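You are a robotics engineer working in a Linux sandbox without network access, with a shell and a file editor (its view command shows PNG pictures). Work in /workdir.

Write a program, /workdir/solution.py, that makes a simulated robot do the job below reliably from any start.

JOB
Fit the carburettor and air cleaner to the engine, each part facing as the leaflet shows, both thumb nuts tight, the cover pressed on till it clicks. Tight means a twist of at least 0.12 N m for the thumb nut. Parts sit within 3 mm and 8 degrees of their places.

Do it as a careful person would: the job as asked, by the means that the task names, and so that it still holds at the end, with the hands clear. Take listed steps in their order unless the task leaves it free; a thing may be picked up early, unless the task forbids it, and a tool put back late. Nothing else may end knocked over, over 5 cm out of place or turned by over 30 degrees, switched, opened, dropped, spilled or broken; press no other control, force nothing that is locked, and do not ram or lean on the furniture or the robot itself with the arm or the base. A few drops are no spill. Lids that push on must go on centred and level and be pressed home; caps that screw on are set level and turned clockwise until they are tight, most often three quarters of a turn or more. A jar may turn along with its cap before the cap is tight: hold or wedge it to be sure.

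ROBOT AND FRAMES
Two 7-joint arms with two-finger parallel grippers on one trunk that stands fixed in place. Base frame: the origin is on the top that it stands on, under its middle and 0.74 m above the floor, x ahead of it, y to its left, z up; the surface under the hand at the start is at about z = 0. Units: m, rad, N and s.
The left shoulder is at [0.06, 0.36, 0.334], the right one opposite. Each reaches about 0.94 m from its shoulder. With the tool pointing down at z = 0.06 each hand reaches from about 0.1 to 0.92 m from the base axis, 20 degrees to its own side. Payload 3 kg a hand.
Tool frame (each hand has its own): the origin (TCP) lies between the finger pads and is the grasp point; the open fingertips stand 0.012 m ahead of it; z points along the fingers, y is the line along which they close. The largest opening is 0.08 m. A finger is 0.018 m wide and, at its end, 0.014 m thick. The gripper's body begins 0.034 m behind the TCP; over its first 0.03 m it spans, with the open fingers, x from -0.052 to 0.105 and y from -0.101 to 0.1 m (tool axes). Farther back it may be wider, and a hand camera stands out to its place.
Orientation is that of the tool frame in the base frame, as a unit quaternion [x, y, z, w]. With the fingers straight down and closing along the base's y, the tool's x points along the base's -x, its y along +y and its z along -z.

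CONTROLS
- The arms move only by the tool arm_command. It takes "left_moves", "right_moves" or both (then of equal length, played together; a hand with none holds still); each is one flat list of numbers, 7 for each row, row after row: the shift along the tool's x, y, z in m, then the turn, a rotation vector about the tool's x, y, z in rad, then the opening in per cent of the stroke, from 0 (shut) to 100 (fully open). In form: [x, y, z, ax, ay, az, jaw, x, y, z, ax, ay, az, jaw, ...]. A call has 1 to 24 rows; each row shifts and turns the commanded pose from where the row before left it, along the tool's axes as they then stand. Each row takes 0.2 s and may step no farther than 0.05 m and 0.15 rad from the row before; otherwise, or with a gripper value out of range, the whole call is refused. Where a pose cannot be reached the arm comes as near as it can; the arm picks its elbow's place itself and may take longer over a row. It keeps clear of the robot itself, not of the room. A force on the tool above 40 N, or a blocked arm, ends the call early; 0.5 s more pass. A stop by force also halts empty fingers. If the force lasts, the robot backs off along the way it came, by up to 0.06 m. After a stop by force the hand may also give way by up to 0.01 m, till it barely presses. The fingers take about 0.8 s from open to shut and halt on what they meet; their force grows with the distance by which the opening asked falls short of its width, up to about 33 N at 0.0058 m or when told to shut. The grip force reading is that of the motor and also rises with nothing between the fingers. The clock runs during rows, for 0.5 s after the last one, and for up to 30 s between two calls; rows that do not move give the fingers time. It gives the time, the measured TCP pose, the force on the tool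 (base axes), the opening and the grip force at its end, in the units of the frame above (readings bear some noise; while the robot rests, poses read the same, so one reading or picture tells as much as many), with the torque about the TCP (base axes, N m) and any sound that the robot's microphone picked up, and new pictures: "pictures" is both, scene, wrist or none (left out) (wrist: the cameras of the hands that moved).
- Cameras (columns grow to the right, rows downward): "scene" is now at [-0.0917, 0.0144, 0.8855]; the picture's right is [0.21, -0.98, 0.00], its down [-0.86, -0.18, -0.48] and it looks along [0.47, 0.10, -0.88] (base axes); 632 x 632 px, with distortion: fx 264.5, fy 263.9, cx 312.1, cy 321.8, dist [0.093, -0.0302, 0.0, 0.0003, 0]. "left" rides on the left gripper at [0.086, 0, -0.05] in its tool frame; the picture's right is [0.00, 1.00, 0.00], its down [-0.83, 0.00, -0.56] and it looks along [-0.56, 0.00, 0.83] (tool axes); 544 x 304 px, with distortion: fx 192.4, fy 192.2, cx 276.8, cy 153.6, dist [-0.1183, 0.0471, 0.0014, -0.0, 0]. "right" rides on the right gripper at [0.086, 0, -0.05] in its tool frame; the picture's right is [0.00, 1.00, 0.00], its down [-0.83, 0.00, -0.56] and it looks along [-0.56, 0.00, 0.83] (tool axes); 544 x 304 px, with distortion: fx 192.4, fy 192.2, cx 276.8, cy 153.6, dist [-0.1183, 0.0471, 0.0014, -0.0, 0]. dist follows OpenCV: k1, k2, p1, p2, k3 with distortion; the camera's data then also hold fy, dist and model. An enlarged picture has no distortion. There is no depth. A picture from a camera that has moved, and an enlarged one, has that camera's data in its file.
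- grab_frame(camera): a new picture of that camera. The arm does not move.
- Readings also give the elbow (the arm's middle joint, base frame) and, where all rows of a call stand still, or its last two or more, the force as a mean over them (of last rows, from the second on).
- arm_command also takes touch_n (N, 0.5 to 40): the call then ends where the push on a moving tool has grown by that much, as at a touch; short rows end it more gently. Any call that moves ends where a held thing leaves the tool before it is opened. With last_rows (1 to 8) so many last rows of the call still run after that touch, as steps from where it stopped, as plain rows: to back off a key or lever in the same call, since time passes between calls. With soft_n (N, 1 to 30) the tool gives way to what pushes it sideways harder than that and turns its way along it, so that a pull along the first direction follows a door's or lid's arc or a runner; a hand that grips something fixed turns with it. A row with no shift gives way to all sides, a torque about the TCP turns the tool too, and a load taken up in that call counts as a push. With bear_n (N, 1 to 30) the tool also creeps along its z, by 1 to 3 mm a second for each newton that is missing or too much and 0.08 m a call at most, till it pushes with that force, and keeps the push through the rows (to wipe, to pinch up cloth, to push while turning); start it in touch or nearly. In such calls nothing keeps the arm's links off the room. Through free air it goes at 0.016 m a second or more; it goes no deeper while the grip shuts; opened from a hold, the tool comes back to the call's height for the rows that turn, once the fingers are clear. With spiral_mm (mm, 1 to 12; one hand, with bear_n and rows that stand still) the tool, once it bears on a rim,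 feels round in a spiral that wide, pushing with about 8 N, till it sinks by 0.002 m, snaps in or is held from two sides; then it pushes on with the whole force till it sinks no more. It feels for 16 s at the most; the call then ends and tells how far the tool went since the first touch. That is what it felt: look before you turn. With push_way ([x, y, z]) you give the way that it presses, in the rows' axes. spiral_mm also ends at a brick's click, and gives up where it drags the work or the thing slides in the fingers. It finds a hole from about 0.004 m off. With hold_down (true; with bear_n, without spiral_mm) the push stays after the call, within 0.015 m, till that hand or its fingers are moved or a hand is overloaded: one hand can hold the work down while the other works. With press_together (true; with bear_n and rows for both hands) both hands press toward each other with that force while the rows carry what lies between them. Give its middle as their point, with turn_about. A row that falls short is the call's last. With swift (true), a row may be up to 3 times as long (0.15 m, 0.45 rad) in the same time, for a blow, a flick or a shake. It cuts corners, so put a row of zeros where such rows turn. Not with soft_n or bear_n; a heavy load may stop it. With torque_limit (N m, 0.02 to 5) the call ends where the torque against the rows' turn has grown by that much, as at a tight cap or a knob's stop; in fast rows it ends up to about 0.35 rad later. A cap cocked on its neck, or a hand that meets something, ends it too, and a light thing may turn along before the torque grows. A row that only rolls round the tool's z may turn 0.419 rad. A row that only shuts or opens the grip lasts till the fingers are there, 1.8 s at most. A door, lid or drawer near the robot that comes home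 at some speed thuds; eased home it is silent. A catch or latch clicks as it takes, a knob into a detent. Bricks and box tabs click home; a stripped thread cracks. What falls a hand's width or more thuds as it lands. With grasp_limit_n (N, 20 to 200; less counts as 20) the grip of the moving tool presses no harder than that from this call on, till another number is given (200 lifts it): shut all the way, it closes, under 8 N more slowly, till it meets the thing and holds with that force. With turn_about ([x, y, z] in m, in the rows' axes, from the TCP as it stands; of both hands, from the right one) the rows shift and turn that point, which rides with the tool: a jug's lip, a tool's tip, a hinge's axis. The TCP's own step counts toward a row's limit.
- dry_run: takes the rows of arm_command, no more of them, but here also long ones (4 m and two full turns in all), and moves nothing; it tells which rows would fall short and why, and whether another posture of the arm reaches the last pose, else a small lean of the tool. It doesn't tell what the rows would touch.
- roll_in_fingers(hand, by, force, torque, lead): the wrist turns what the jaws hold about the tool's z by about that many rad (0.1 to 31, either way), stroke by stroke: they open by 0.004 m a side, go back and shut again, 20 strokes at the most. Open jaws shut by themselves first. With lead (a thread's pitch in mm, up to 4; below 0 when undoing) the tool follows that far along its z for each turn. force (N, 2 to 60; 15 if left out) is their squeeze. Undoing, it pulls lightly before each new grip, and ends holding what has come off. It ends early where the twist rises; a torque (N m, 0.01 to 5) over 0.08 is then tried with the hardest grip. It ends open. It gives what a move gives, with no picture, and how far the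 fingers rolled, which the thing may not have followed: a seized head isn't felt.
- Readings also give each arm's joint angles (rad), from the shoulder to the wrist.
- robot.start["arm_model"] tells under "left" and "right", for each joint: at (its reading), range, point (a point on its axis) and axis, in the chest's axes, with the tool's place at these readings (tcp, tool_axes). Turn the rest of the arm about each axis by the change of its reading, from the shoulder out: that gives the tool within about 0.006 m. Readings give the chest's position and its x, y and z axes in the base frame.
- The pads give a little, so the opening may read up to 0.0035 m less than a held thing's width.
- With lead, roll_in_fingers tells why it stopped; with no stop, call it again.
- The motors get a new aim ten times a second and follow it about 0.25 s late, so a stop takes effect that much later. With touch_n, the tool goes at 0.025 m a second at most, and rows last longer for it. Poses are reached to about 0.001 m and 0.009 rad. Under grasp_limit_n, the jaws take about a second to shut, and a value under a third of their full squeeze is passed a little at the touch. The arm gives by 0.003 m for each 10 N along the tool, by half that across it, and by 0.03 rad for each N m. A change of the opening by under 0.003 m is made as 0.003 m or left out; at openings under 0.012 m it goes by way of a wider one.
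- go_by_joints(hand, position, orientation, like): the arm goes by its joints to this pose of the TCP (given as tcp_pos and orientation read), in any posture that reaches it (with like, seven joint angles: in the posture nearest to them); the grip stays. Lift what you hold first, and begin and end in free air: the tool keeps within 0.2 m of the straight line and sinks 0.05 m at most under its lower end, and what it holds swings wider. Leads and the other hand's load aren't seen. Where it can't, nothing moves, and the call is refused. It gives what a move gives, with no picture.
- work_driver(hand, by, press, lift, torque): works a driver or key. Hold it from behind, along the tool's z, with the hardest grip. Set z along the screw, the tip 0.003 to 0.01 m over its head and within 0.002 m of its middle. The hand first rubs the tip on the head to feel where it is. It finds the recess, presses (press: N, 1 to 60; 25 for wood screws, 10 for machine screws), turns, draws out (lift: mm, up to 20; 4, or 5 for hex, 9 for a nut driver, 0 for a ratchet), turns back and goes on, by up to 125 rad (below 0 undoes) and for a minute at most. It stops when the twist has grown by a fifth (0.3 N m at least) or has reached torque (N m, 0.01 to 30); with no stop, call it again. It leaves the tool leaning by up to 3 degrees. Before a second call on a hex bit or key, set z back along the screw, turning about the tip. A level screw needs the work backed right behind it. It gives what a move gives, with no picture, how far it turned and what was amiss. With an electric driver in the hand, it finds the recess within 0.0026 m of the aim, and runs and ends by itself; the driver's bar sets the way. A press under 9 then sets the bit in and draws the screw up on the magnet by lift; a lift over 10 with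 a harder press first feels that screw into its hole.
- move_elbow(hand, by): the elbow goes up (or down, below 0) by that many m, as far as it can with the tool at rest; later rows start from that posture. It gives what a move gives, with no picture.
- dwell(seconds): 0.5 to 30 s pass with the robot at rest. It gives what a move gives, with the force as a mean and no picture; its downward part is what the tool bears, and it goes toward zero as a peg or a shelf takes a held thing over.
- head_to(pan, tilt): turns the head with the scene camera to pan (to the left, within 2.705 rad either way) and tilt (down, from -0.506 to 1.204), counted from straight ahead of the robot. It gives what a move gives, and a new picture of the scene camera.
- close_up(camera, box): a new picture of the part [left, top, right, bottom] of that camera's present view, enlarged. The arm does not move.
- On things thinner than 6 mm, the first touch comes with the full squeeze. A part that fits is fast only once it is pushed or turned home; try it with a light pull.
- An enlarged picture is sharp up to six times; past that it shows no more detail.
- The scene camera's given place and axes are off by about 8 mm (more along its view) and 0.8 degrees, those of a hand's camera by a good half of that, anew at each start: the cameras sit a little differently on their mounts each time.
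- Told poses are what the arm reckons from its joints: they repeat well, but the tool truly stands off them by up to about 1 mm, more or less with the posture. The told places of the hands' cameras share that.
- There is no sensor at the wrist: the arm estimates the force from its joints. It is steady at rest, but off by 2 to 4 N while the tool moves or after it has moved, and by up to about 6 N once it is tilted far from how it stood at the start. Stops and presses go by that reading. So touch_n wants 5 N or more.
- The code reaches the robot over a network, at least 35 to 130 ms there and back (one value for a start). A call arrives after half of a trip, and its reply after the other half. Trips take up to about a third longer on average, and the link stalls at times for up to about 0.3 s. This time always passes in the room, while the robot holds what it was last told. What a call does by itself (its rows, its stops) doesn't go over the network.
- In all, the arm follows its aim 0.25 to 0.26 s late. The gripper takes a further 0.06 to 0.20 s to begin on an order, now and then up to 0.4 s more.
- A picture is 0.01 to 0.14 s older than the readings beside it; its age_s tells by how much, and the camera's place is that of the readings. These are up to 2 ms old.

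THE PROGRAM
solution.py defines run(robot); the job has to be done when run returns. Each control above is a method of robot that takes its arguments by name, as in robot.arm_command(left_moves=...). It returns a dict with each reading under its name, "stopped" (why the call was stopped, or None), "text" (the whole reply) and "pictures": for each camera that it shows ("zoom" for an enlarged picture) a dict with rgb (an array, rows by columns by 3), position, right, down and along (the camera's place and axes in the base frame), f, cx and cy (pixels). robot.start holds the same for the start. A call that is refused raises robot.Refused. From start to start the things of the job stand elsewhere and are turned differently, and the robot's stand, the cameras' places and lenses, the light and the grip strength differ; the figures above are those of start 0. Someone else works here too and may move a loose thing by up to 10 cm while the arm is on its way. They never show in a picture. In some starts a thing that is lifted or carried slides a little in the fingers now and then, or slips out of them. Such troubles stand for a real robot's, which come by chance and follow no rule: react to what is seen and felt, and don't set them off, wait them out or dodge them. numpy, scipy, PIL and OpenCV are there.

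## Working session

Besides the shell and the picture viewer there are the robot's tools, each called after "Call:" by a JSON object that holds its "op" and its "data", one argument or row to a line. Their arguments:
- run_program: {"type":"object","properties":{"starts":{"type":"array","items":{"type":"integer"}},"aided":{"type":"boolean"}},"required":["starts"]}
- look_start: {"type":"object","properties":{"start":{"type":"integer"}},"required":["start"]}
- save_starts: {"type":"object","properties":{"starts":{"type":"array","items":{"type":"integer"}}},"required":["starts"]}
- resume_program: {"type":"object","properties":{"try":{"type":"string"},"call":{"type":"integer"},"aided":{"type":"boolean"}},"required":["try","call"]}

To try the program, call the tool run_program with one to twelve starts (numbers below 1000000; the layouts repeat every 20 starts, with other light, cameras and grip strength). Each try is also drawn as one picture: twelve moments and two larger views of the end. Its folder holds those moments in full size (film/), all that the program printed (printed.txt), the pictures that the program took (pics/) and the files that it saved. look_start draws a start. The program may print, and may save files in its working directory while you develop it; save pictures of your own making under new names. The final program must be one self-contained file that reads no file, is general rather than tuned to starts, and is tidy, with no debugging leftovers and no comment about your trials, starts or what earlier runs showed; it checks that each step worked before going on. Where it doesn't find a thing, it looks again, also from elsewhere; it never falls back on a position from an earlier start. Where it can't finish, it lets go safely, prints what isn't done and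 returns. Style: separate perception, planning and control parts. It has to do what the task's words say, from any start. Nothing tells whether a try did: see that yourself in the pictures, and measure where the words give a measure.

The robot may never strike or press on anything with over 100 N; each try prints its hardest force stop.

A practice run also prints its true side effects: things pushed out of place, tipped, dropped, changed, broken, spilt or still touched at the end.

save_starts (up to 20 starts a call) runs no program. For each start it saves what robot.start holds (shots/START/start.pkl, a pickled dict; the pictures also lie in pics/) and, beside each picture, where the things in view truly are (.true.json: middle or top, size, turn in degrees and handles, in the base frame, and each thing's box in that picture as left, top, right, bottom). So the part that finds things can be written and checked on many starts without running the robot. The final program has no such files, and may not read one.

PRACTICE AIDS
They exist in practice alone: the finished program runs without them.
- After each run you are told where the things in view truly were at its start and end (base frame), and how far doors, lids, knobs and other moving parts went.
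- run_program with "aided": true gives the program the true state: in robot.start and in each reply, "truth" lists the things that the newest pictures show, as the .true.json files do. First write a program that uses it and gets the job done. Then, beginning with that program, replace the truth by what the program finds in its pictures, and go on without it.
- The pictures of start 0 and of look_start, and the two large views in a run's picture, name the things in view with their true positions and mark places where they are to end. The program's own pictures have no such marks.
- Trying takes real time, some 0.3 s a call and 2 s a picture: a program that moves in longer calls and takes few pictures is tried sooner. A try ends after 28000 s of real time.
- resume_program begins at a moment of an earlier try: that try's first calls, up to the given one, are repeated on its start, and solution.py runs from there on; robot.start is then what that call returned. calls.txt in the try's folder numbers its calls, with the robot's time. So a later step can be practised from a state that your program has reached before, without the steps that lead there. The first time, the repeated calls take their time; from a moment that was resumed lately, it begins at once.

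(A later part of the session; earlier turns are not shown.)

```bash
cd /workdir && wc -l src/*.py && cat src/a_geometry.py src/b_catalogue.py
```

```text
  162 src/a_geometry.py
  268 src/b_catalogue.py
  362 src/c_perception.py
  356 src/d_planning.py
  142 src/e_control.py
  450 src/f_job.py
 1740 total
"""Fit a carburettor and an air cleaner to a small engine.

The sections are: geometry, the catalogue of the kit, perception, planning,
control, and the job that ties them together. Poses are 4 x 4 matrices in
metres; the catalogue's dimensions are written in millimetres.
"""
from dataclasses import dataclass, field, replace
from functools import lru_cache, partial
from typing import Callable

import cv2
import numpy as np
from numpy.lib.stride_tricks import sliding_window_view
from scipy.optimize import least_squares
from scipy.spatial.transform import Rotation

MM = 1e-3
DEG = np.pi / 180


# =============================================================================
# Geometry
# =============================================================================

def frame(position=(0, 0, 0), rotation=None):
    pose = np.eye(4)
    pose[:3, 3] = position
    if rotation is not None:
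        pose[:3, :3] = rotation
    return pose


def shift(x=0.0, y=0.0, z=0.0):
    return frame((x, y, z))


def turn(x=0.0, y=0.0, z=0.0):
    """The turn by the rotation vector (x, y, z)."""
    return frame(rotation=cv2.Rodrigues(np.array([x, y, z], float))[0])


def inverse(pose):
    return np.linalg.inv(pose)


def apply(pose, points):
    """Points (..., n, 3) carried by one pose or by a stack of poses."""
    return points @ np.swapaxes(pose[..., :3, :3], -1, -2) + pose[..., None, :3, 3]


def nudged(pose, step):
    """The pose shifted by step[:3] and turned about its own origin by step[3:]."""
    return frame(pose[:3, 3] + step[:3], turn(*step[3:])[:3, :3] @ pose[:3, :3])


def step_between(start, end):
    """The step that nudges one pose into another."""
    twist = Rotation.from_matrix(end[:3, :3] @ start[:3, :3].T).as_rotvec()
    return np.r_[end[:3, 3] - start[:3, 3], twist]


def between(start, end, share):
    return nudged(start, share * step_between(start, end))


def is_near(first, second, distance, angle):
    step = step_between(first, second)
    return np.linalg.norm(step[:3]) < distance and np.linalg.norm(step[3:]) < angle


def tilt(pose):
    return np.arccos(np.clip(pose[..., 2, 2], -1, 1))


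def heading(pose):
    return np.arctan2(pose[1, 0], pose[0, 0])


def levelled(pose, height):
    return shift(pose[0, 3], pose[1, 3], height) @ turn(z=heading(pose))


def pointing_down(yaw=0.0, pitch=0.0):
    """A tool with its fingers down and its camera toward -x, then pitched and yawed."""
    return turn(z=yaw) @ turn(y=np.pi + pitch)


def prism(low, high, radius, half=(0, 0), at=(0, 0), taper=0.0, wall=1e3):
    """An upright solid: a rectangle grown by a radius, which may taper along x or be hollow."""
    return [*(np.array([low, high, radius, *half, *at, wall]) * MM), taper]


def block(xs, ys, zs, radius=1.0):
    half = (np.ptp(xs) / 2 - radius, np.ptp(ys) / 2 - radius)
    return prism(*zs, radius, half, (np.mean(xs), np.mean(ys)))


def clearance(solids, points):
    """Signed distance of each point from the nearest of the solids."""
    nearest = np.full(points.shape[:-1], np.inf)
    for low, high, radius, half_x, half_y, at_x, at_y, wall, taper in solids:
        x, y = np.abs(points[..., 0] - at_x), np.abs(points[..., 1] - at_y)
        core = np.clip(x - y * taper / np.sqrt(1 - taper ** 2), 0, half_x)
        across = np.hypot(x - core, np.maximum(y - half_y, 0)) - radius + taper * core
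        across = np.maximum(across, -across - wall)
        along = np.maximum(low - points[..., 2], points[..., 2] - high)
        outside = np.hypot(np.maximum(across, 0), np.maximum(along, 0))
        nearest = np.minimum(nearest, outside + np.minimum(np.maximum(across, along), 0))
    return nearest


def runs_into(solids, starts, ways, margin, rounds):
    """Whether rays come within the margin of the solids, found by stepping as far as there is room."""
    met, run = np.zeros(len(starts), bool), np.full(len(starts), 1 * MM)
    for _ in range(rounds):
        room = clearance(solids, starts + ways * run[:, None]) - margin
        met |= room < 0
        run += np.maximum(room, 1 * MM)
    return met


def box_surface(xs, ys, zs, spacing):
    """Points all over the faces of a box."""
    ticks = [np.linspace(*ends, int(np.ceil(np.ptp(ends) / spacing)) + 1) for ends in (xs, ys, zs)]
    grid = np.stack(np.meshgrid(*ticks, indexing='ij'), -1)
    on_face = np.ones(grid.shape[:3], bool)
    on_face[1:-1, 1:-1, 1:-1] = False
    return grid[on_face] * MM


def curve(corners, spacing=2.0, closed=True):
    """Evenly spaced points along a polygon, as rows of position, tangent and sheet thickness."""
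    corners = np.array(corners, float)
    if closed:
        corners = np.vstack([corners, corners[:1]])
    run = np.r_[0, np.cumsum(np.linalg.norm(np.diff(corners, axis=0), axis=1))]
    count = max(int(run[-1] / spacing) // 2 * 2, 16 if closed else 4)
    marks = (np.arange(count) + 0.5) * run[-1] / count
    behind, here, ahead = (np.column_stack([np.interp(marks + lead, run, c) for c in corners.T])
                           for lead in (-0.2, 0, 0.2))
    tangent = ahead - behind
    return np.c_[here * MM, tangent / np.linalg.norm(tangent, axis=1, keepdims=True), np.zeros(count)]


def outline(z, discs, spacing=2.0):
    """The curve round a set of discs (x, y, radius) at one height."""
    angle = np.linspace(0, 2 * np.pi, 120, endpoint=False)
    normal = np.c_[np.cos(angle), np.sin(angle)]
    discs = np.array(discs, float)
    outermost = discs[np.argmax(normal @ discs[:, :2].T + discs[:, 2], axis=1)]
    return curve(np.c_[outermost[:, :2] + outermost[:, 2:] * normal, np.full(120, z)], spacing)


def circle(z, radius, x=0.0, spacing=2.0):
    return outline(z, [(x, 0, radius)], spacing)


def sheet(rim, holes, thickness):
    """The top edges of a thin sheet, each running with the material on its left."""
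    edges = np.vstack([rim, np.vstack(holes) * [1, 1, 1, -1, -1, -1, 1]])
    edges[:, 6] = thickness * MM
    return edges


# =============================================================================
# Catalogue: the kit, the leaflet's steps, the bench and the hand
# =============================================================================

STUD_X = 22.0               # the studs stand this far either side of the bore
STUD_HEIGHT = 71.5          # above the flange
FLANGE_Z = 0.098            # height of the engine's flange, m
BOARD_Z = 0.010             # height of the kit board's top, m
STUDS = (STUD_X, -STUD_X)
ON_SIDE, UPSIDE_DOWN = turn(x=np.pi / 2), turn(x=np.pi)


@dataclass(frozen=True)
class Grip:
    """Where the pads meet a part, in the part's frame."""
    point: tuple            # midway between the pads, mm
    angle: float            # of the closing line from the part's y axis, degrees
    width: float            # mm
    bite: float = 5.0       # how far the fingertips go past the point, mm
    margin: float = 8.0     # gap on each side while the fingers come down, mm
    rise: float = 3.0       # how much higher it may be taken where things are in the way, mm
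    bottoms: bool = False   # whether the fingertips go on down till they touch
    cost: float = 0.0

    @property
    def opening(self):
        return min((self.width + 2 * self.margin) * MM, STROKE)

    @property
    def release(self):
        return (self.width + 2 * min(self.margin, 4)) * MM


@dataclass(eq=False)
class Shape:
    """A part in its own frame: origin under its middle, z up, x along the studs."""
    name: str
    colours: list           # colours of the palette, each with points whose image shows it
    height: float
    edges: list             # crisp curves
    solids: list
    shafts: list = field(default_factory=list)      # upright cylinders: x, radius, low, high
    fold: int = 0           # symmetry about z; 0 for a round part
    grips: list = field(default_factory=list)
    pitches: tuple = (0, 12, -12, 22, 32, 42)       # of the hand about the closing line, degrees
    rests: tuple = ()       # the other ways up in which it can lie
    two_sided: bool = False
    proof: float = 0.6      # the share of its edges that a sighting has to bear out
    squeeze: float = 20.0   # limit of the grip force, N

    def __post_init__(self):
        self.edges = np.vstack(self.edges)
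        self.height *= MM
        self.middle = np.array([0, 0, self.height / 2])
        self.radius = np.hypot(*self.edges[:, :2].T).max()
        self.turned_over = shift(z=self.height) @ UPSIDE_DOWN
        self.hull = np.vstack([self.edges[::3, :3], self.edges[::3, :3] * [1, 1, 0]])


def twins(shape, count=8, flipped=False):
    """The motions that leave the shape as it is; flipped includes turning it over."""
    count = shape.fold or count
    turns = [turn(z=2 * np.pi * k / count) for k in range(count)]
    if flipped and shape.two_sided:
        turns += [shape.turned_over @ twin for twin in turns]
    return turns


def nearest_twin(shape, pose, wanted):
    """Of the poses that look the same, the one that is turned most like the wanted one."""
    return max((pose @ twin for twin in twins(shape, 180, flipped=True)),
               key=lambda twin: np.sum(twin[:3, :3] * wanted[:3, :3]))


def lozenge(z, inset=0.0):
    return outline(z, [(0, 0, 19 - inset), (STUD_X, 0, 9 - inset), (-STUD_X, 0, 9 - inset)])


def lozenge_solid(low, high):
    return prism(low, high, 19, (STUD_X, 0), taper=10 / STUD_X)


def plate(z, xs, ys, radius):
    return outline(z, [(x - np.sign(x) * radius, y - np.sign(y) * radius, radius)
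                       for x in xs for y in ys])


def holes(z, bore, stud):
    return [circle(z, bore), circle(z, stud, STUD_X), circle(z, stud, -STUD_X)]


def ring_of_points(z, radius, x=0.0, y=0.0):
    return circle(z, radius, spacing=1e3)[:, :3] + np.array([x, y, 0]) * MM


# The engine's frame lies on its flange: x toward the spark plug, y away from the crankshaft.
ENGINE = Shape(
    'engine', [('steel', ring_of_points(0, 14))], 0, fold=2,
    edges=[lozenge(0, 0.15), circle(-0.6, 8.8), *(circle(STUD_HEIGHT, 1.7, x) for x in STUDS)],
    shafts=[(x, 3, 3, STUD_HEIGHT - 1.5) for x in STUDS],
    solids=[lozenge_solid(-10, 0), *(prism(0, STUD_HEIGHT - 1.3, 3, at=(x, 0)) for x in STUDS)])
ENGINE_BODY = [
    *(prism(0, STUD_HEIGHT, 3, at=(x, 0)) for x in STUDS), lozenge_solid(-10, 0),
    block((-40, 60), (-35, 35), (-88, -10)),        # cylinder
    block((-108, -35), (-42, 42), (-88, -6)),       # crankcase
    block((-80, -60), (-65, 0), (-55, -31)),        # crankshaft
    block((60, 103), (-10, 10), (-55, -30)),        # spark plug
    block((-95, 90), (-65, 65), (-88, -78))]        # stand
BARE_STAND = np.vstack([ring_of_points(-78, 3, 76, y) for y in (-28, 28)])
BENCH = [
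    block((-900, 900), (-400, 500), (-200, -98)),   # table
    block((-410, 410), (-150, 150), (-200, -88))]   # kit board
RAILS = [block((x + side - 2.3, x + side + 2.3), (y - half, y + half), (-88, -79))     # for the flat parts
         for x, y, half in ((-175, -85, 22), (-175, -5, 22), (-365, -75, 26)) for side in (-14.3, 14.3)]
PEGS = [prism(-88, -80, 2.5, at=(x, -113)) for x in (-60, 60)]                          # for the nuts
BOARD_TOP = np.array([(x, y, -88) for x in range(-390, 391, 20) for y in range(-130, 131, 20)]) * MM
LECTERN = [block((-295, 265), (-3, 200), (-50, 330))]       # it carries the leaflet
LECTERN_PLACE = shift(0, 0.163, -FLANGE_Z) @ turn(x=-36 * DEG)

GASKET = Shape(
    'gasket', [('mint', ring_of_points(1.5, 14))], 1.5, fold=2, two_sided=True,
    edges=[sheet(lozenge(1.5, 0.05), holes(1.5, 9, 3.55), 0.9)],
    solids=[lozenge_solid(0, 1.5)],
    grips=[Grip((0, 0, 0.75), 0, 38), Grip((0, 0, 1.5), 0, 38, bite=0, rise=0, bottoms=True, cost=2)],
    pitches=(0, 12, 22))

INSULATOR = Shape(
    'insulator block', [('brown', ring_of_points(8, 14))], 16, fold=2, two_sided=True, squeeze=200,
    edges=[lozenge(15.7), lozenge(0.3), *holes(16, 9.6, 4.1), *holes(0, 9.6, 4.1)],
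    solids=[lozenge_solid(0, 16)],
    grips=[Grip((0, 0, 10), angle, width, rise=7.5, cost=cost) for angle, width, cost in (
        (0, 38, 0), (27, 38, 0.1), (-27, 38, 0.1), (90, 62, 0.3), (77, 61, 1), (-77, 61, 1))],
    pitches=(0, 12, -12, 22, 32, 42, 52))

BAFFLE = Shape(
    'baffle plate', [('steel', ring_of_points(1.5, 15))], 1.5, fold=1,
    edges=[sheet(plate(1.5, (-33.9, 33.9), (-29.6, 26.8), 5), holes(1.5, 9, 3.5), 0.8),
           curve([(-28.8, 27, 2), (-28.8, 27, 24.3), (28.8, 27, 24.3), (28.8, 27, 2)], closed=False)],
    solids=[block((-34, 34), (-29.5, 27), (0, 1.5), 5), block((-28.5, 28.5), (26.5, 29), (0, 23.5))],
    grips=[Grip((0, 0, 0.75), 90, 68), Grip((0, 0, 1.5), 90, 68, bite=0, rise=0, bottoms=True, cost=2)],
    pitches=(0, 12, -12, 22, -22, 32, -32))

CARBURETTOR = Shape(
    'carburettor', [('steel', ring_of_points(34, 13)), ('red', ring_of_points(21, 2, y=-28)),
                    ('yellow', np.linspace((-14, 19, 28.5), (14, 19, 28.5), 9) * MM)],
    34, fold=1, squeeze=200,
    edges=[plate(34, (-28.9, 28.9), (-15.9, 15.9), 5.4), *holes(34, 9.6, 4.2)],
    solids=[block((-29, 29), (-16, 16), (0, 34), 5.4), block((-19, 19), (-21, 19.5), (4, 30)),
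            prism(9, 25, 8, at=(0, -26)), block((-38, 34), (-10, 10), (4, 22))],
    grips=[Grip((0, 0, 29), 90, 58)])

BASE = Shape(
    'filter base', [('black', ring_of_points(4, 45))], 14, fold=2, squeeze=200,
    edges=[sheet(circle(3.3, 61, spacing=5), holes(3.3, 8.9, 3.45), 2.2),
           circle(7, 33, spacing=4), circle(7, 34.8, spacing=4),
           circle(12.7, 54.5, spacing=5), circle(12.7, 56.4, spacing=5)],
    solids=[prism(0, 3.5, 60.8), prism(0, 7.2, 35, wall=2), prism(0, 12.9, 56.8, wall=2.4)],
    grips=[Grip((0, 0, 7), angle, 70, bite=1.8, margin=2.8, rise=0, bottoms=True) for angle in (90, 45, 0, -45)],
    pitches=(0,))

# The nut is knurled from its top down, and plain at its foot.
NUT = Shape(
    'thumb nut', [('yellow', np.vstack([ring_of_points(z, 6) for z in (8.5, 17)]))], 17,
    rests=(ON_SIDE,), proof=0.8, squeeze=200,
    edges=[circle(16.7, 7.9, spacing=1.3), circle(17, 4.1), circle(0.3, 7.9, spacing=1.3), circle(0, 4.1)],
    shafts=[(0, 8, 1, 16)], solids=[prism(0, 17, 7.9)],
    grips=[Grip((0, 0, 12), 0, 16, margin=6), Grip((0, 0, 5), 0, 16, margin=6, cost=1)],
    pitches=(0, 12, -12, 22, 32))
NUT_BANDS = ((1.5, 2.5, 3.5), (12.5, 13.5, 14.5))       # heights in the plain band and in the knurling

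ELEMENT = Shape(
    'filter element', [('orange', ring_of_points(32, 41))], 32, two_sided=True,
    edges=[circle(z, radius, spacing=4) for z in (0, 32) for radius in (36, 46)],
    solids=[prism(0, 32, 46, wall=10)],
    grips=[Grip((0, 41, 26), 0, 10, margin=6)], pitches=(0, 12, -12, 22, 32))

SLEEVE = Shape(
    'pre-filter sleeve', [('yellow', ring_of_points(28, 50))], 30, two_sided=True,
    edges=[circle(z, radius, spacing=4) for z in (0.5, 29.5) for radius in (47, 53.5)],
    solids=[prism(0, 30, 53.5, wall=6.5)],
    grips=[Grip((0, 50.2, 26), 0, 6.5, bite=4, margin=6)], pitches=(0, 12, -12, 22, 32))

COVER = Shape(
    'filter cover', [('purple', ring_of_points(38, 35))], 56, squeeze=200,
    edges=[circle(0, 61, spacing=4), circle(36.3, 60.3, spacing=4), circle(56.5, 15.9)],
    shafts=[(0, 61, 2, 34), (0, 17.5, 43, 55)],
    solids=[prism(0, 36.5, 61), prism(0, 41, 40), prism(0, 54.5, 17.5)],
    grips=[Grip((0, 0, 50), 0, 35)], pitches=(0, 12, 22, 32))


@dataclass(frozen=True)
class Step:
    """A step of the leaflet. Levels are those of a part's underside above the flange."""
    shape: Shape
    level: float            # when it is seated
    guided: float           # from here down it can no longer miss its place
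    x: float = 0.0

    @property
    def seat(self):
        return shift(self.x * MM, 0, self.level * MM)


LEAFLET = [
    Step(GASKET, 0, 62),
    Step(INSULATOR, 1.5, 58),
    Step(BAFFLE, 17.5, 62),
    Step(GASKET, 19, 62),
    Step(CARBURETTOR, 20.5, 55),
    Step(BASE, 54.5, 63),
    Step(NUT, 58.5, 67.5, x=STUD_X),
    Step(NUT, 58.5, 67.5, x=-STUD_X),
    Step(ELEMENT, 58.5, 60.5),
    Step(SLEEVE, 58.5, 80),
    Step(COVER, 58.5, 68),
]


@lru_cache(maxsize=None)
def assembly(steps):
    """The engine's flange and studs with the parts of these steps on them, as one shape."""
    edges, solids, shafts, colours = [ENGINE.edges], list(ENGINE.solids), list(ENGINE.shafts), ENGINE.colours
    for step in steps:
        x, _, z = offset = step.seat[:3, 3]
        if step.shape is BASE:      # it hides all that is under it
            edges = [part[part[:, 2] > z] for part in edges]
        edges.append(step.shape.edges + np.r_[offset, np.zeros(4)])
        solids += [np.add(solid, [z, z, 0, 0, 0, x, 0, 0, 0]) for solid in step.shape.solids]
        shafts += [np.add(shaft, [step.x, 0, step.level, step.level]) for shaft in step.shape.shafts]
        colours = [(colour, points + offset) for colour, points in step.shape.colours]
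    return Shape('engine', colours, 0, edges, solids, shafts, fold=2)


# The shades of everything on the bench, as red, green and blue.
PALETTE = {
    'wood': [(157, 133, 95)], 'mat': [(79, 98, 78)], 'blue': [(51, 62, 80)], 'mint': [(80, 130, 86)],
    'brown': [(85, 45, 30)], 'steel': [(170, 165, 152)], 'black': [(42, 38, 35)], 'purple': [(100, 61, 79)],
    'yellow': [(203, 174, 42), (170, 128, 38), (100, 68, 16)], 'orange': [(195, 75, 40)], 'red': [(195, 50, 41)],
}

# The hand, in its tool frame.
CAMERA_MOUNT = frame((0.0862, 0, -0.0505), (turn(y=-34.16 * DEG) @ turn(z=np.pi / 2))[:3, :3])
FINGERTIP = 0.012
STROKE = 0.08
HOUSING = ((-19, 19), (-102, 102), (-59, -34))      # the part of the gripper that the camera sees
HAND_BOXES = [                                      # x, y, z and the spacing of points on them
    ((-17, 17), (-48, 48), (-59, -34), 4),          # between the fingers
    ((-19, 19), (48, 102), (-59, -34), 13), ((-19, 19), (-102, -48), (-59, -34), 13),
    ((-22, 22), (-102, 102), (-110, -59), 11),
    ((-52, -30), (-35, 35), (-85, -43), 12),        # connector
    ((22, 75), (-15, 15), (-83, -60), 15),          # camera bracket
    ((75, 108), (-15, 15), (-83, -47), 12),         # camera
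    ((-50, 50), (-50, 90), (-230, -110), 25)]       # wrist


def finger_boxes(opening):
    inner = opening / MM / 2
    steps = ((14, (-6, 12)), (20, (-16, -6)), (26, (-34, -16)))
    return [((-9, 9), (side * inner, side * (inner + thick)), zs)
            for side in (1, -1) for thick, zs in steps]


@lru_cache(maxsize=None)
def hand_points(opening):
    return np.vstack([*(box_surface(*box, 4.5) for box in finger_boxes(opening)),
                      *(box_surface(*box) for box in HAND_BOXES)])
```

```bash
cd /workdir && cat src/c_perception.py
```

```text
# =============================================================================
# Perception
# =============================================================================

class View:
    """An undistorted picture of a hand camera, with the hand's state when it was taken."""

    def __init__(self, picture, tool, opening, mount, cast):
        self.rgb = picture['rgb']
        self.focal, self.centre = picture['f'], np.array([picture['cx'], picture['cy']])
        self.size = np.array(self.rgb.shape[1::-1])
        self.tool, self.mount, self.cast = tool, mount, cast
        self.gripper = ([block(*box) for box in (*finger_boxes(opening), HOUSING)], tool)
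        self.tone = cv2.GaussianBlur(tone_of(self.rgb), (0, 0), 0.9)
        self.shares = None

    @property
    def camera(self):
        return self.tool @ self.mount

    def project(self, points):
        """Pixels of points that are given in the camera's frame."""
        return points[..., :2] / np.maximum(points[..., 2:], 0.01) * self.focal + self.centre

    def pixels(self, points):
        return self.project(apply(inverse(self.camera), np.atleast_2d(points)))

    def inside(self, pixels, border=2):
        return np.all((pixels > border) & (pixels < self.size - 1 - border), axis=-1)

    def pixel_size(self, point):
        return apply(inverse(self.camera), np.atleast_2d(point))[0, 2] / self.focal

    def colour_share(self, colour):
        """For each pixel, how surely it has this colour of the palette rather than another."""
        if self.shares is None:
            self.shares = colour_shares(self.tone - self.cast)
        return self.shares[colour]

    def balance(self, bench):
        """Takes the camera's colour cast from the wood of the board."""
        pixels = self.pixels(apply(bench, BOARD_TOP))
        cast = np.median(sample(self.tone, pixels[self.inside(pixels)]), 0) - tone_of(PALETTE['wood'][0])
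        self.cast, self.shares = cast - cast.mean(), None


def tone_of(rgb):
    return np.log(np.asarray(rgb, np.float32) + 25)


def sample(image, pixels):
    pixels = np.asarray(pixels, np.float32)
    flat = pixels.reshape(len(pixels), -1, 2)
    values = cv2.remap(image, flat, None, cv2.INTER_LINEAR, borderMode=cv2.BORDER_REPLICATE)
    return values.reshape(pixels.shape[:-1] + image.shape[2:])


def colour_shares(tone):
    """Softly sorts the pixels into the palette, by hue far more than by brightness."""
    axes = np.array([[12, -12, 0], [4.5, 4.5, -9], [0.9, 0.9, 0.9]], np.float32).T
    names, shades = zip(*((name, shade) for name in PALETTE for shade in PALETTE[name]))
    shades = tone_of(shades) @ axes
    score = (tone.reshape(-1, 3) @ axes) @ shades.T - 0.5 * (shades ** 2).sum(1)
    score = np.exp(np.maximum(score - score.max(1, keepdims=True), -30))
    score /= score.sum(1, keepdims=True)
    return {name: score[:, np.array(names) == name].sum(1).reshape(tone.shape[:2]) for name in PALETTE}


def visible_edges(shape, pose, view, screens=(), thorough=True):
    """The shape's edges and the limbs of its shafts, as far as the camera can see them.

    Screens are other bodies that may hide it, each as its solids and its pose.
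    """
    eye = (inverse(pose) @ view.camera)[:3, 3]
    edges = [shape.edges]
    for x, radius, low, high in np.reshape(shape.shafts, (-1, 4)) * MM:
        spread = np.arccos(min(radius / np.hypot(eye[0] - x, eye[1]), 1))
        for angle in np.arctan2(eye[1], eye[0] - x) + np.array([spread, -spread]):
            edges += [(x + radius * np.cos(angle), radius * np.sin(angle), z, 0, 0, 1, 0)
                      for z in np.arange(low, high, 2 * MM)]
    edges = np.vstack(edges)
    sight = eye - edges[:, :3]
    sight /= np.linalg.norm(sight, axis=1, keepdims=True)
    seen = ~runs_into(shape.solids, edges[:, :3], sight, -0.25 * MM, 20 if thorough else 3)
    seen &= np.abs((sight * edges[:, 3:6]).sum(1)) < 0.96
    edges, sight = edges[seen], sight[seen]
    # Where the side of a sheet shows, its outline is the lower edge.
    edges[:, 2] -= edges[:, 6] * (edges[:, 4] * sight[:, 0] > edges[:, 3] * sight[:, 1])
    for solids, place in (view.gripper, *screens) if thorough else ():
        relative = inverse(place) @ pose
        clear = ~runs_into(solids, apply(relative, edges[:, :3]), sight @ relative[:3, :3].T, 0.4 * MM, 14)
        edges, sight = edges[clear], sight[clear]
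    return edges


def project_edges(view, relative, edges):
    """Pixels and image normals of edges, for a pose relative to the camera."""
    pixels = view.project(apply(relative, edges[:, :3]))
    along = view.project(apply(relative, edges[:, :3] + 0.1 * MM * edges[:, 3:6])) - pixels
    along /= np.linalg.norm(along, axis=1, keepdims=True) + 1e-12
    return pixels, along[:, ::-1] * [1, -1]


def nearest_edges(view, pixels, normals, reach):
    """How far along each normal the picture has a clear edge, and whether it has one."""
    offsets = np.arange(-np.ceil(reach) - 2, np.ceil(reach) + 2.1, 0.5)
    spots = pixels[:, None] + offsets[:, None] * normals[:, None]
    sideways = normals[:, None, ::-1] * [1.5, -1.5]
    profile = sum(sample(view.tone, spots + k * sideways) for k in (-1, 0, 1)) / 3
    slope = np.linalg.norm(profile[:, 3:] - profile[:, :-3], axis=2) / 1.5
    before, here, after = slope[:, :-2], slope[:, 1:-1], slope[:, 2:]
    offsets = offsets[1:-4] + 0.75
    peak = (here >= before) & (here > after) & (here > 0.022)
    merit = peak * here / (here + 0.08) * np.exp(-0.5 * (offsets / (0.6 * reach)) ** 2)
    best = (np.arange(len(pixels)), merit.argmax(1))
    bend = np.minimum(before[best] - 2 * here[best] + after[best], -1e-9)
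    offset = offsets[best[1]] + np.clip(0.25 * (before[best] - after[best]) / bend, -0.25, 0.25)
    return offset, peak[best] & view.inside(pixels + offset[:, None] * normals)


@dataclass
class Sighting:
    shape: Shape
    pose: np.ndarray
    support: float = 0.0    # share of the edges that the views bear out
    colour: float = 0.0     # share of the part's surface that has its colour

    @property
    def merit(self):
        return self.support + 0.3 * self.colour

    @property
    def sure(self):
        return self.support > self.shape.proof and self.merit > 0.75


def better(first, second, margin=0.0):
    return second if second.merit > first.merit + margin else first


FREE = np.array([5 * MM, 5 * MM, 5 * MM, 0.15, 0.15, 0.15])
LEVEL = np.array([5 * MM, 5 * MM, 2 * MM, 1e-4, 1e-4, 0.15])
UPRIGHT = np.array([8 * MM, 8 * MM, 8 * MM, 0.012, 0.012, 0.1])
PINNED = np.array([0.5 * MM, 0.5 * MM, 0.5 * MM, 0.004, 0.004, 0.004])
STANDING = np.array([5 * MM, 5 * MM, 0.3 * MM, 1e-4, 1e-4, 0.1])
SLIDING = np.array([0.7 * MM, 0.7 * MM, 5 * MM, 0.05, 0.05, 0.03])
CLAMPED = np.array([0.25 * MM, 0.25 * MM, 0.4 * MM, 0.01, 0.01, 0.01])
HEIGHT_KNOWN = np.array([3 * MM, 3 * MM, 0.3 * MM, 1e-4, 1e-4, 1e-4])
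SCREWING = np.array([0.1 * MM, 0.1 * MM, 2 * MM, 1e-4, 1e-4, 1e-4])
REACHES = np.array([2.5, 2, 1.4, 1, 0.7, 0.7]) * MM
VIEW_WORTH = 40             # the edges in a view err together, so they count as this many at most


def edge_errors(view, edges, poses, reach):
    """Offsets of the picture's edges from those of poses[0], their rates toward the other
    poses, and the share that agrees. The unit is what an edge can be trusted to."""
    relative = inverse(view.camera) @ poses
    pixel = max(apply(relative[0], edges[:, :3])[:, 2].mean() / view.focal, 0.05 * MM)
    grain = max(1.0, 0.35 * MM / pixel)
    pixels, normals = project_edges(view, relative[0], edges)
    offset, found = nearest_edges(view, pixels, normals, max(reach / pixel, 1.5))
    rates = ((view.project(apply(relative[1:], edges[:, :3])) - pixels) * normals).sum(2).T
    agreeing = (found & (np.abs(offset) < 1.3 * grain)).sum()
    return (offset[found] / grain, rates[found] / grain,
            agreeing / max(view.inside(pixels).sum(), 0.6 * len(pixels)))


def colour_agreement(shape, view, pose):
    shares = [sample(view.colour_share(colour), view.pixels(apply(pose, points))).mean()
              for colour, points in shape.colours]
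    return float(np.mean(shares))


def refine(shape, views, guess, spread=FREE, screens=()):
    """The pose, expected within spread of the guess, that fits the edges in the views best."""
    centred, x = guess @ frame(shape.middle), np.zeros(6)
    probes = np.vstack([np.zeros(6), np.eye(6) * 1e-5])
    seen = [(view, visible_edges(shape, guess, view, screens)) for view in views]
    if any(len(edges) < 12 for _, edges in seen):
        return Sighting(shape, guess)
    for reach in REACHES:
        poses = np.array([nudged(centred, x + probe) for probe in probes]) @ frame(-shape.middle)
        errors, rates, supports = zip(*(edge_errors(*entry, poses, reach) for entry in seen))
        errors, rates, step = np.concatenate(errors), np.vstack(rates) * 1e5, np.zeros(6)
        worth = min(1.0, VIEW_WORTH * len(views) / max(len(errors), 1))
        for width in np.geomspace(max(reach / (0.5 * MM), 1.0), 0.7, 4):
            weighted = worth * rates.T / (1 + ((errors - rates @ step) / width) ** 2)
            step = np.linalg.solve(weighted @ rates + np.diag(spread ** -2),
                                   weighted @ errors - x * spread ** -2)
        x = x + step
    pose = nudged(centred, x) @ frame(-shape.middle)
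    return Sighting(shape, pose, min(supports), colour_agreement(shape, views[-1], pose))


def solve_mount(views, flanges):
    """The camera's true mount and the flange's pose, from where each view alone put the flange."""
    points = ENGINE.edges[::6, :3]
    first = levelled(flanges[0], FLANGE_Z)
    seen = [view.project(apply(inverse(view.camera) @ nearest_twin(ENGINE, flange, first), points))
            for view, flange in zip(views, flanges)]
    sizes = [view.pixel_size(first[:3, 3]) for view in views]
    spread = np.array([8 * MM] * 3 + [0.02] * 3 + [0.03, 0.03, 0.5 * MM, 0.002, 0.002, 0.1])

    def errors(x):
        mount, flange = nudged(CAMERA_MOUNT, x[:6]), nudged(first, x[6:])
        return [(view.project(apply(inverse(view.tool @ mount) @ flange, points)) - pixels) * size
                for view, pixels, size in zip(views, seen, sizes)]

    x = least_squares(lambda x: np.r_[np.ravel(errors(x)) / (0.8 * MM), x / spread],
                      np.zeros(12), x_scale=spread).x
    return nudged(CAMERA_MOUNT, x[:6]), nudged(first, x[6:])


def find_mount(shape, views, flanges):
    """Solves for the mount, each time after fitting the views afresh from the last result."""
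    for _ in range(2):
        mount, flange = solve_mount(views, flanges)
        for view in views:
            view.mount = mount
        flanges = [refine(shape, [view], flange, PINNED).pose for view in views]
    return solve_mount(views, flanges)


def match(shape, view, guesses, slack, spread=FREE, screens=(), tries=3):
    """Slides each guess over the picture by up to slack, and refines the likeliest ones."""
    pixel = view.pixel_size(apply(guesses[0], shape.middle[None]))
    scale = min(1.0, pixel / (min(1.1 * MM, shape.radius / 14)))
    span = int(np.ceil(slack / pixel * scale))
    small = cv2.resize(view.tone, None, fx=scale, fy=scale, interpolation=cv2.INTER_AREA)
    across, down = (cv2.Sobel(small, cv2.CV_32F, k, 1 - k, scale=0.125) for k in (1, 0))
    bearing = np.dstack([(across ** 2 - down ** 2).sum(2), 2 * (across * down).sum(2)])
    bearing /= (across ** 2 + down ** 2).sum(2)[..., None] + 0.06 ** 2
    bearing = np.pad(cv2.GaussianBlur(bearing, (0, 0), 0.8), [(span, span), (span, span), (0, 0)])
    windows = sliding_window_view(bearing, (2 * span + 1, 2 * span + 1), (0, 1))
    camera, ranked = view.camera, []
    for guess in guesses:
        edges = visible_edges(shape, guess, view, screens, thorough=len(guesses) < 10)[::2]
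        relative = inverse(camera) @ guess
        pixels, normals = project_edges(view, relative, edges)
        shown = view.inside(pixels, 1 / scale)
        if shown.sum() < 8:
            continue
        u, v = np.round((pixels[shown] + 0.5) * scale - 0.5).astype(int).T
        nx, ny = normals[shown].T
        wanted = np.c_[nx ** 2 - ny ** 2, 2 * nx * ny].astype(np.float32)
        score = np.tensordot(wanted, windows[v, u], 2) / np.sqrt(len(edges))
        row, column = np.unravel_index(score.argmax(), score.shape)
        slide = camera[:3, :2] @ (np.array([column, row]) - span) * pixel / scale
        ranked.append((score.max(), frame(slide) @ guess))
    ranked.sort(key=lambda entry: -entry[0])
    found = [refine(shape, [view], pose, spread, screens) for _, pose in ranked[:tries]]
    return max(found, key=lambda sighting: sighting.merit, default=Sighting(shape, guesses[0]))


WORK_AREA = np.array([[0.11, -0.8], [0.6, 0.8]])


def colour_spots(view, colour, radius, height, wall=1.0):
    """Points at a height where the view shows a disc or ring of the colour, the clearest first."""
    camera, cell = view.camera, max(radius / 8, 1.5 * MM)
    corners = np.array([[0, 0], [1, 0], [0, 1], [1, 1]]) * view.size
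    rays = np.c_[(corners - view.centre) / view.focal, np.ones(4)] @ camera[:3, :3].T
    ground = camera[:2, 3] + rays[:, :2] * (camera[2, 3] - height) / np.maximum(-rays[:, 2:], 0.3)
    low, high = np.maximum(ground.min(0), WORK_AREA[0]), np.minimum(ground.max(0), WORK_AREA[1])
    if np.any(high - low < 2 * cell):
        return []
    grid = np.stack(np.meshgrid(*map(np.arange, low, high, (cell, cell)), [height], indexing='ij'), -1)[:, :, 0]
    pixels = view.pixels(grid)
    patch = sample(view.colour_share(colour), pixels) * view.inside(pixels).astype(np.float32)
    size = radius / cell
    offsets = np.arange(-int(1.7 * size), int(1.7 * size) + 1)
    distance = np.hypot(*np.meshgrid(offsets, offsets))
    disc, rim = distance <= size, (distance > 1.2 * size) & (distance <= 1.7 * size)
    ring = disc & (distance >= size - wall / cell)
    response = cv2.filter2D(patch, -1, ring / ring.sum() - rim / rim.sum(), borderType=cv2.BORDER_CONSTANT)
    peaks = (response == cv2.dilate(response, disc.astype(np.uint8))) & (response > 0.06)
    return list(grid[peaks][np.argsort(-response[peaks])])


def likely_spots(view, shape):
    """Where on the bench the view shows something of the shape's colour and size."""
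    wall = shape.solids[0][7] + 8 * MM
    return colour_spots(view, shape.colours[0][0], shape.radius + 1 * MM,
                        BOARD_Z + max(shape.height / 2, 8 * MM), wall)


def postures(shape, middle):
    """The ways in which the shape may lie with its middle at a point."""
    yaws = np.arange(0, 2 * np.pi / shape.fold, 12 * DEG) if shape.fold else [0.0]
    turns = [turn(z=yaw) for yaw in yaws]
    turns += [turn(z=yaw) @ rest for rest in shape.rests for yaw in np.arange(0, np.pi, 15 * DEG)]
    return [frame(middle) @ turned @ frame(-shape.middle) for turned in turns]


def leanings(shape, pose):
    """The shape, about as it is seen, leaning every way."""
    centred = frame(apply(pose, shape.middle[None])[0])
    return [centred @ turn(angle * np.cos(way), angle * np.sin(way)) @ turn(z=heading(pose)) @ frame(-shape.middle)
            for angle in (0.15, 0.3, 0.5) for way in np.arange(8) * np.pi / 4]


def knurling_lead(view, pose):
    """How much more ribbed the nut looks near its top than near its foot, as a logarithm."""
    eye = (inverse(pose) @ view.camera)[:3, 3]
    angles = np.arctan2(eye[1], eye[0]) + np.arange(-50, 51, 2) * DEG
    points = np.array([[(8 * np.cos(angle), 8 * np.sin(angle), z) for angle in angles] for z in np.ravel(NUT_BANDS)])
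    bands = sample(view.tone, view.pixels(apply(pose, points * MM))).reshape(2, -1, len(angles), 3).mean((1, 3))
    foot, top = np.abs(bands[:, 4:] + bands[:, :-4] - 2 * bands[:, 2:-2]).mean(1) + 1e-3
    return np.log(top / foot)


def settle(shape, views, sighting, screens=()):
    """Tries the sighting level, facing the other way and turned over, and keeps what fits best."""
    if shape.fold == 1:
        same, other = (refine(shape, views, sighting.pose @ turn(z=angle), screens=screens) for angle in (0, np.pi))
        sighting = better(same, other, 0.02)
    if shape is NUT and knurling_lead(views[-1], sighting.pose) < -0.2:
        sighting = replace(sighting, pose=sighting.pose @ shape.turned_over)
    if abs(sighting.pose[2, 2]) > np.cos(12 * DEG):
        middle = apply(sighting.pose, shape.middle[None])[0]
        way_up = UPSIDE_DOWN if sighting.pose[2, 2] < 0 else np.eye(4)
        flat = frame(middle) @ turn(z=heading(sighting.pose)) @ way_up @ frame(-shape.middle)
        flat = refine(shape, views, flat, LEVEL, screens)
        if flat.support > sighting.support - 0.03:
            return flat
    return sighting


def identify(shape, view, middle, slack, screens=()):
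    """Looks for the shape, lying any way, near a point."""
    sighting = match(shape, view, postures(shape, middle), slack, screens=screens, tries=4)
    if shape.radius > 20 * MM and sighting.support < 0.95 and sighting.colour > 0.3:
        sighting = better(sighting, match(shape, view, leanings(shape, sighting.pose), slack / 2, screens=screens))
    if shape.fold and sighting.support < 0.95:
        spun = [sighting.pose @ turn(z=yaw) for yaw in np.arange(0, 2 * np.pi / shape.fold, 4 * DEG)]
        sighting = better(sighting, match(shape, view, spun, 4 * MM, screens=screens))
    return settle(shape, [view], sighting, screens)


def track(shape, view, pose, slack, screens=()):
    """Looks for the shape near a pose, and failing that lying any way around there."""
    sighting = settle(shape, [view], match(shape, view, [pose], slack, screens=screens), screens)
    if sighting.support < 0.85:
        other = identify(shape, view, apply(pose, shape.middle[None])[0], 2 * slack, screens)
        sighting = better(sighting, other, 0.02)
    return replace(sighting, pose=nearest_twin(shape, sighting.pose, pose))


def lift_onto_bench(shape, view, pose, bench):
    """The pose drawn toward the camera till the part is no longer sunk in the bench."""
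    sight = view.camera[:3, 3] - pose[:3, 3]
    sunk = -clearance(BENCH, apply(inverse(bench) @ pose, shape.hull)).min()
    return frame(sight / sight[2] * max(sunk, 0)) @ pose


def face_engine(view, flange):
    """The flange's pose with x toward the spark plug, where the stand lies bare."""
    poses = [flange @ twin for twin in twins(ENGINE)]
    return max(poses, key=lambda pose: sample(view.colour_share('blue'),
                                              view.pixels(apply(pose, BARE_STAND))).mean())
```

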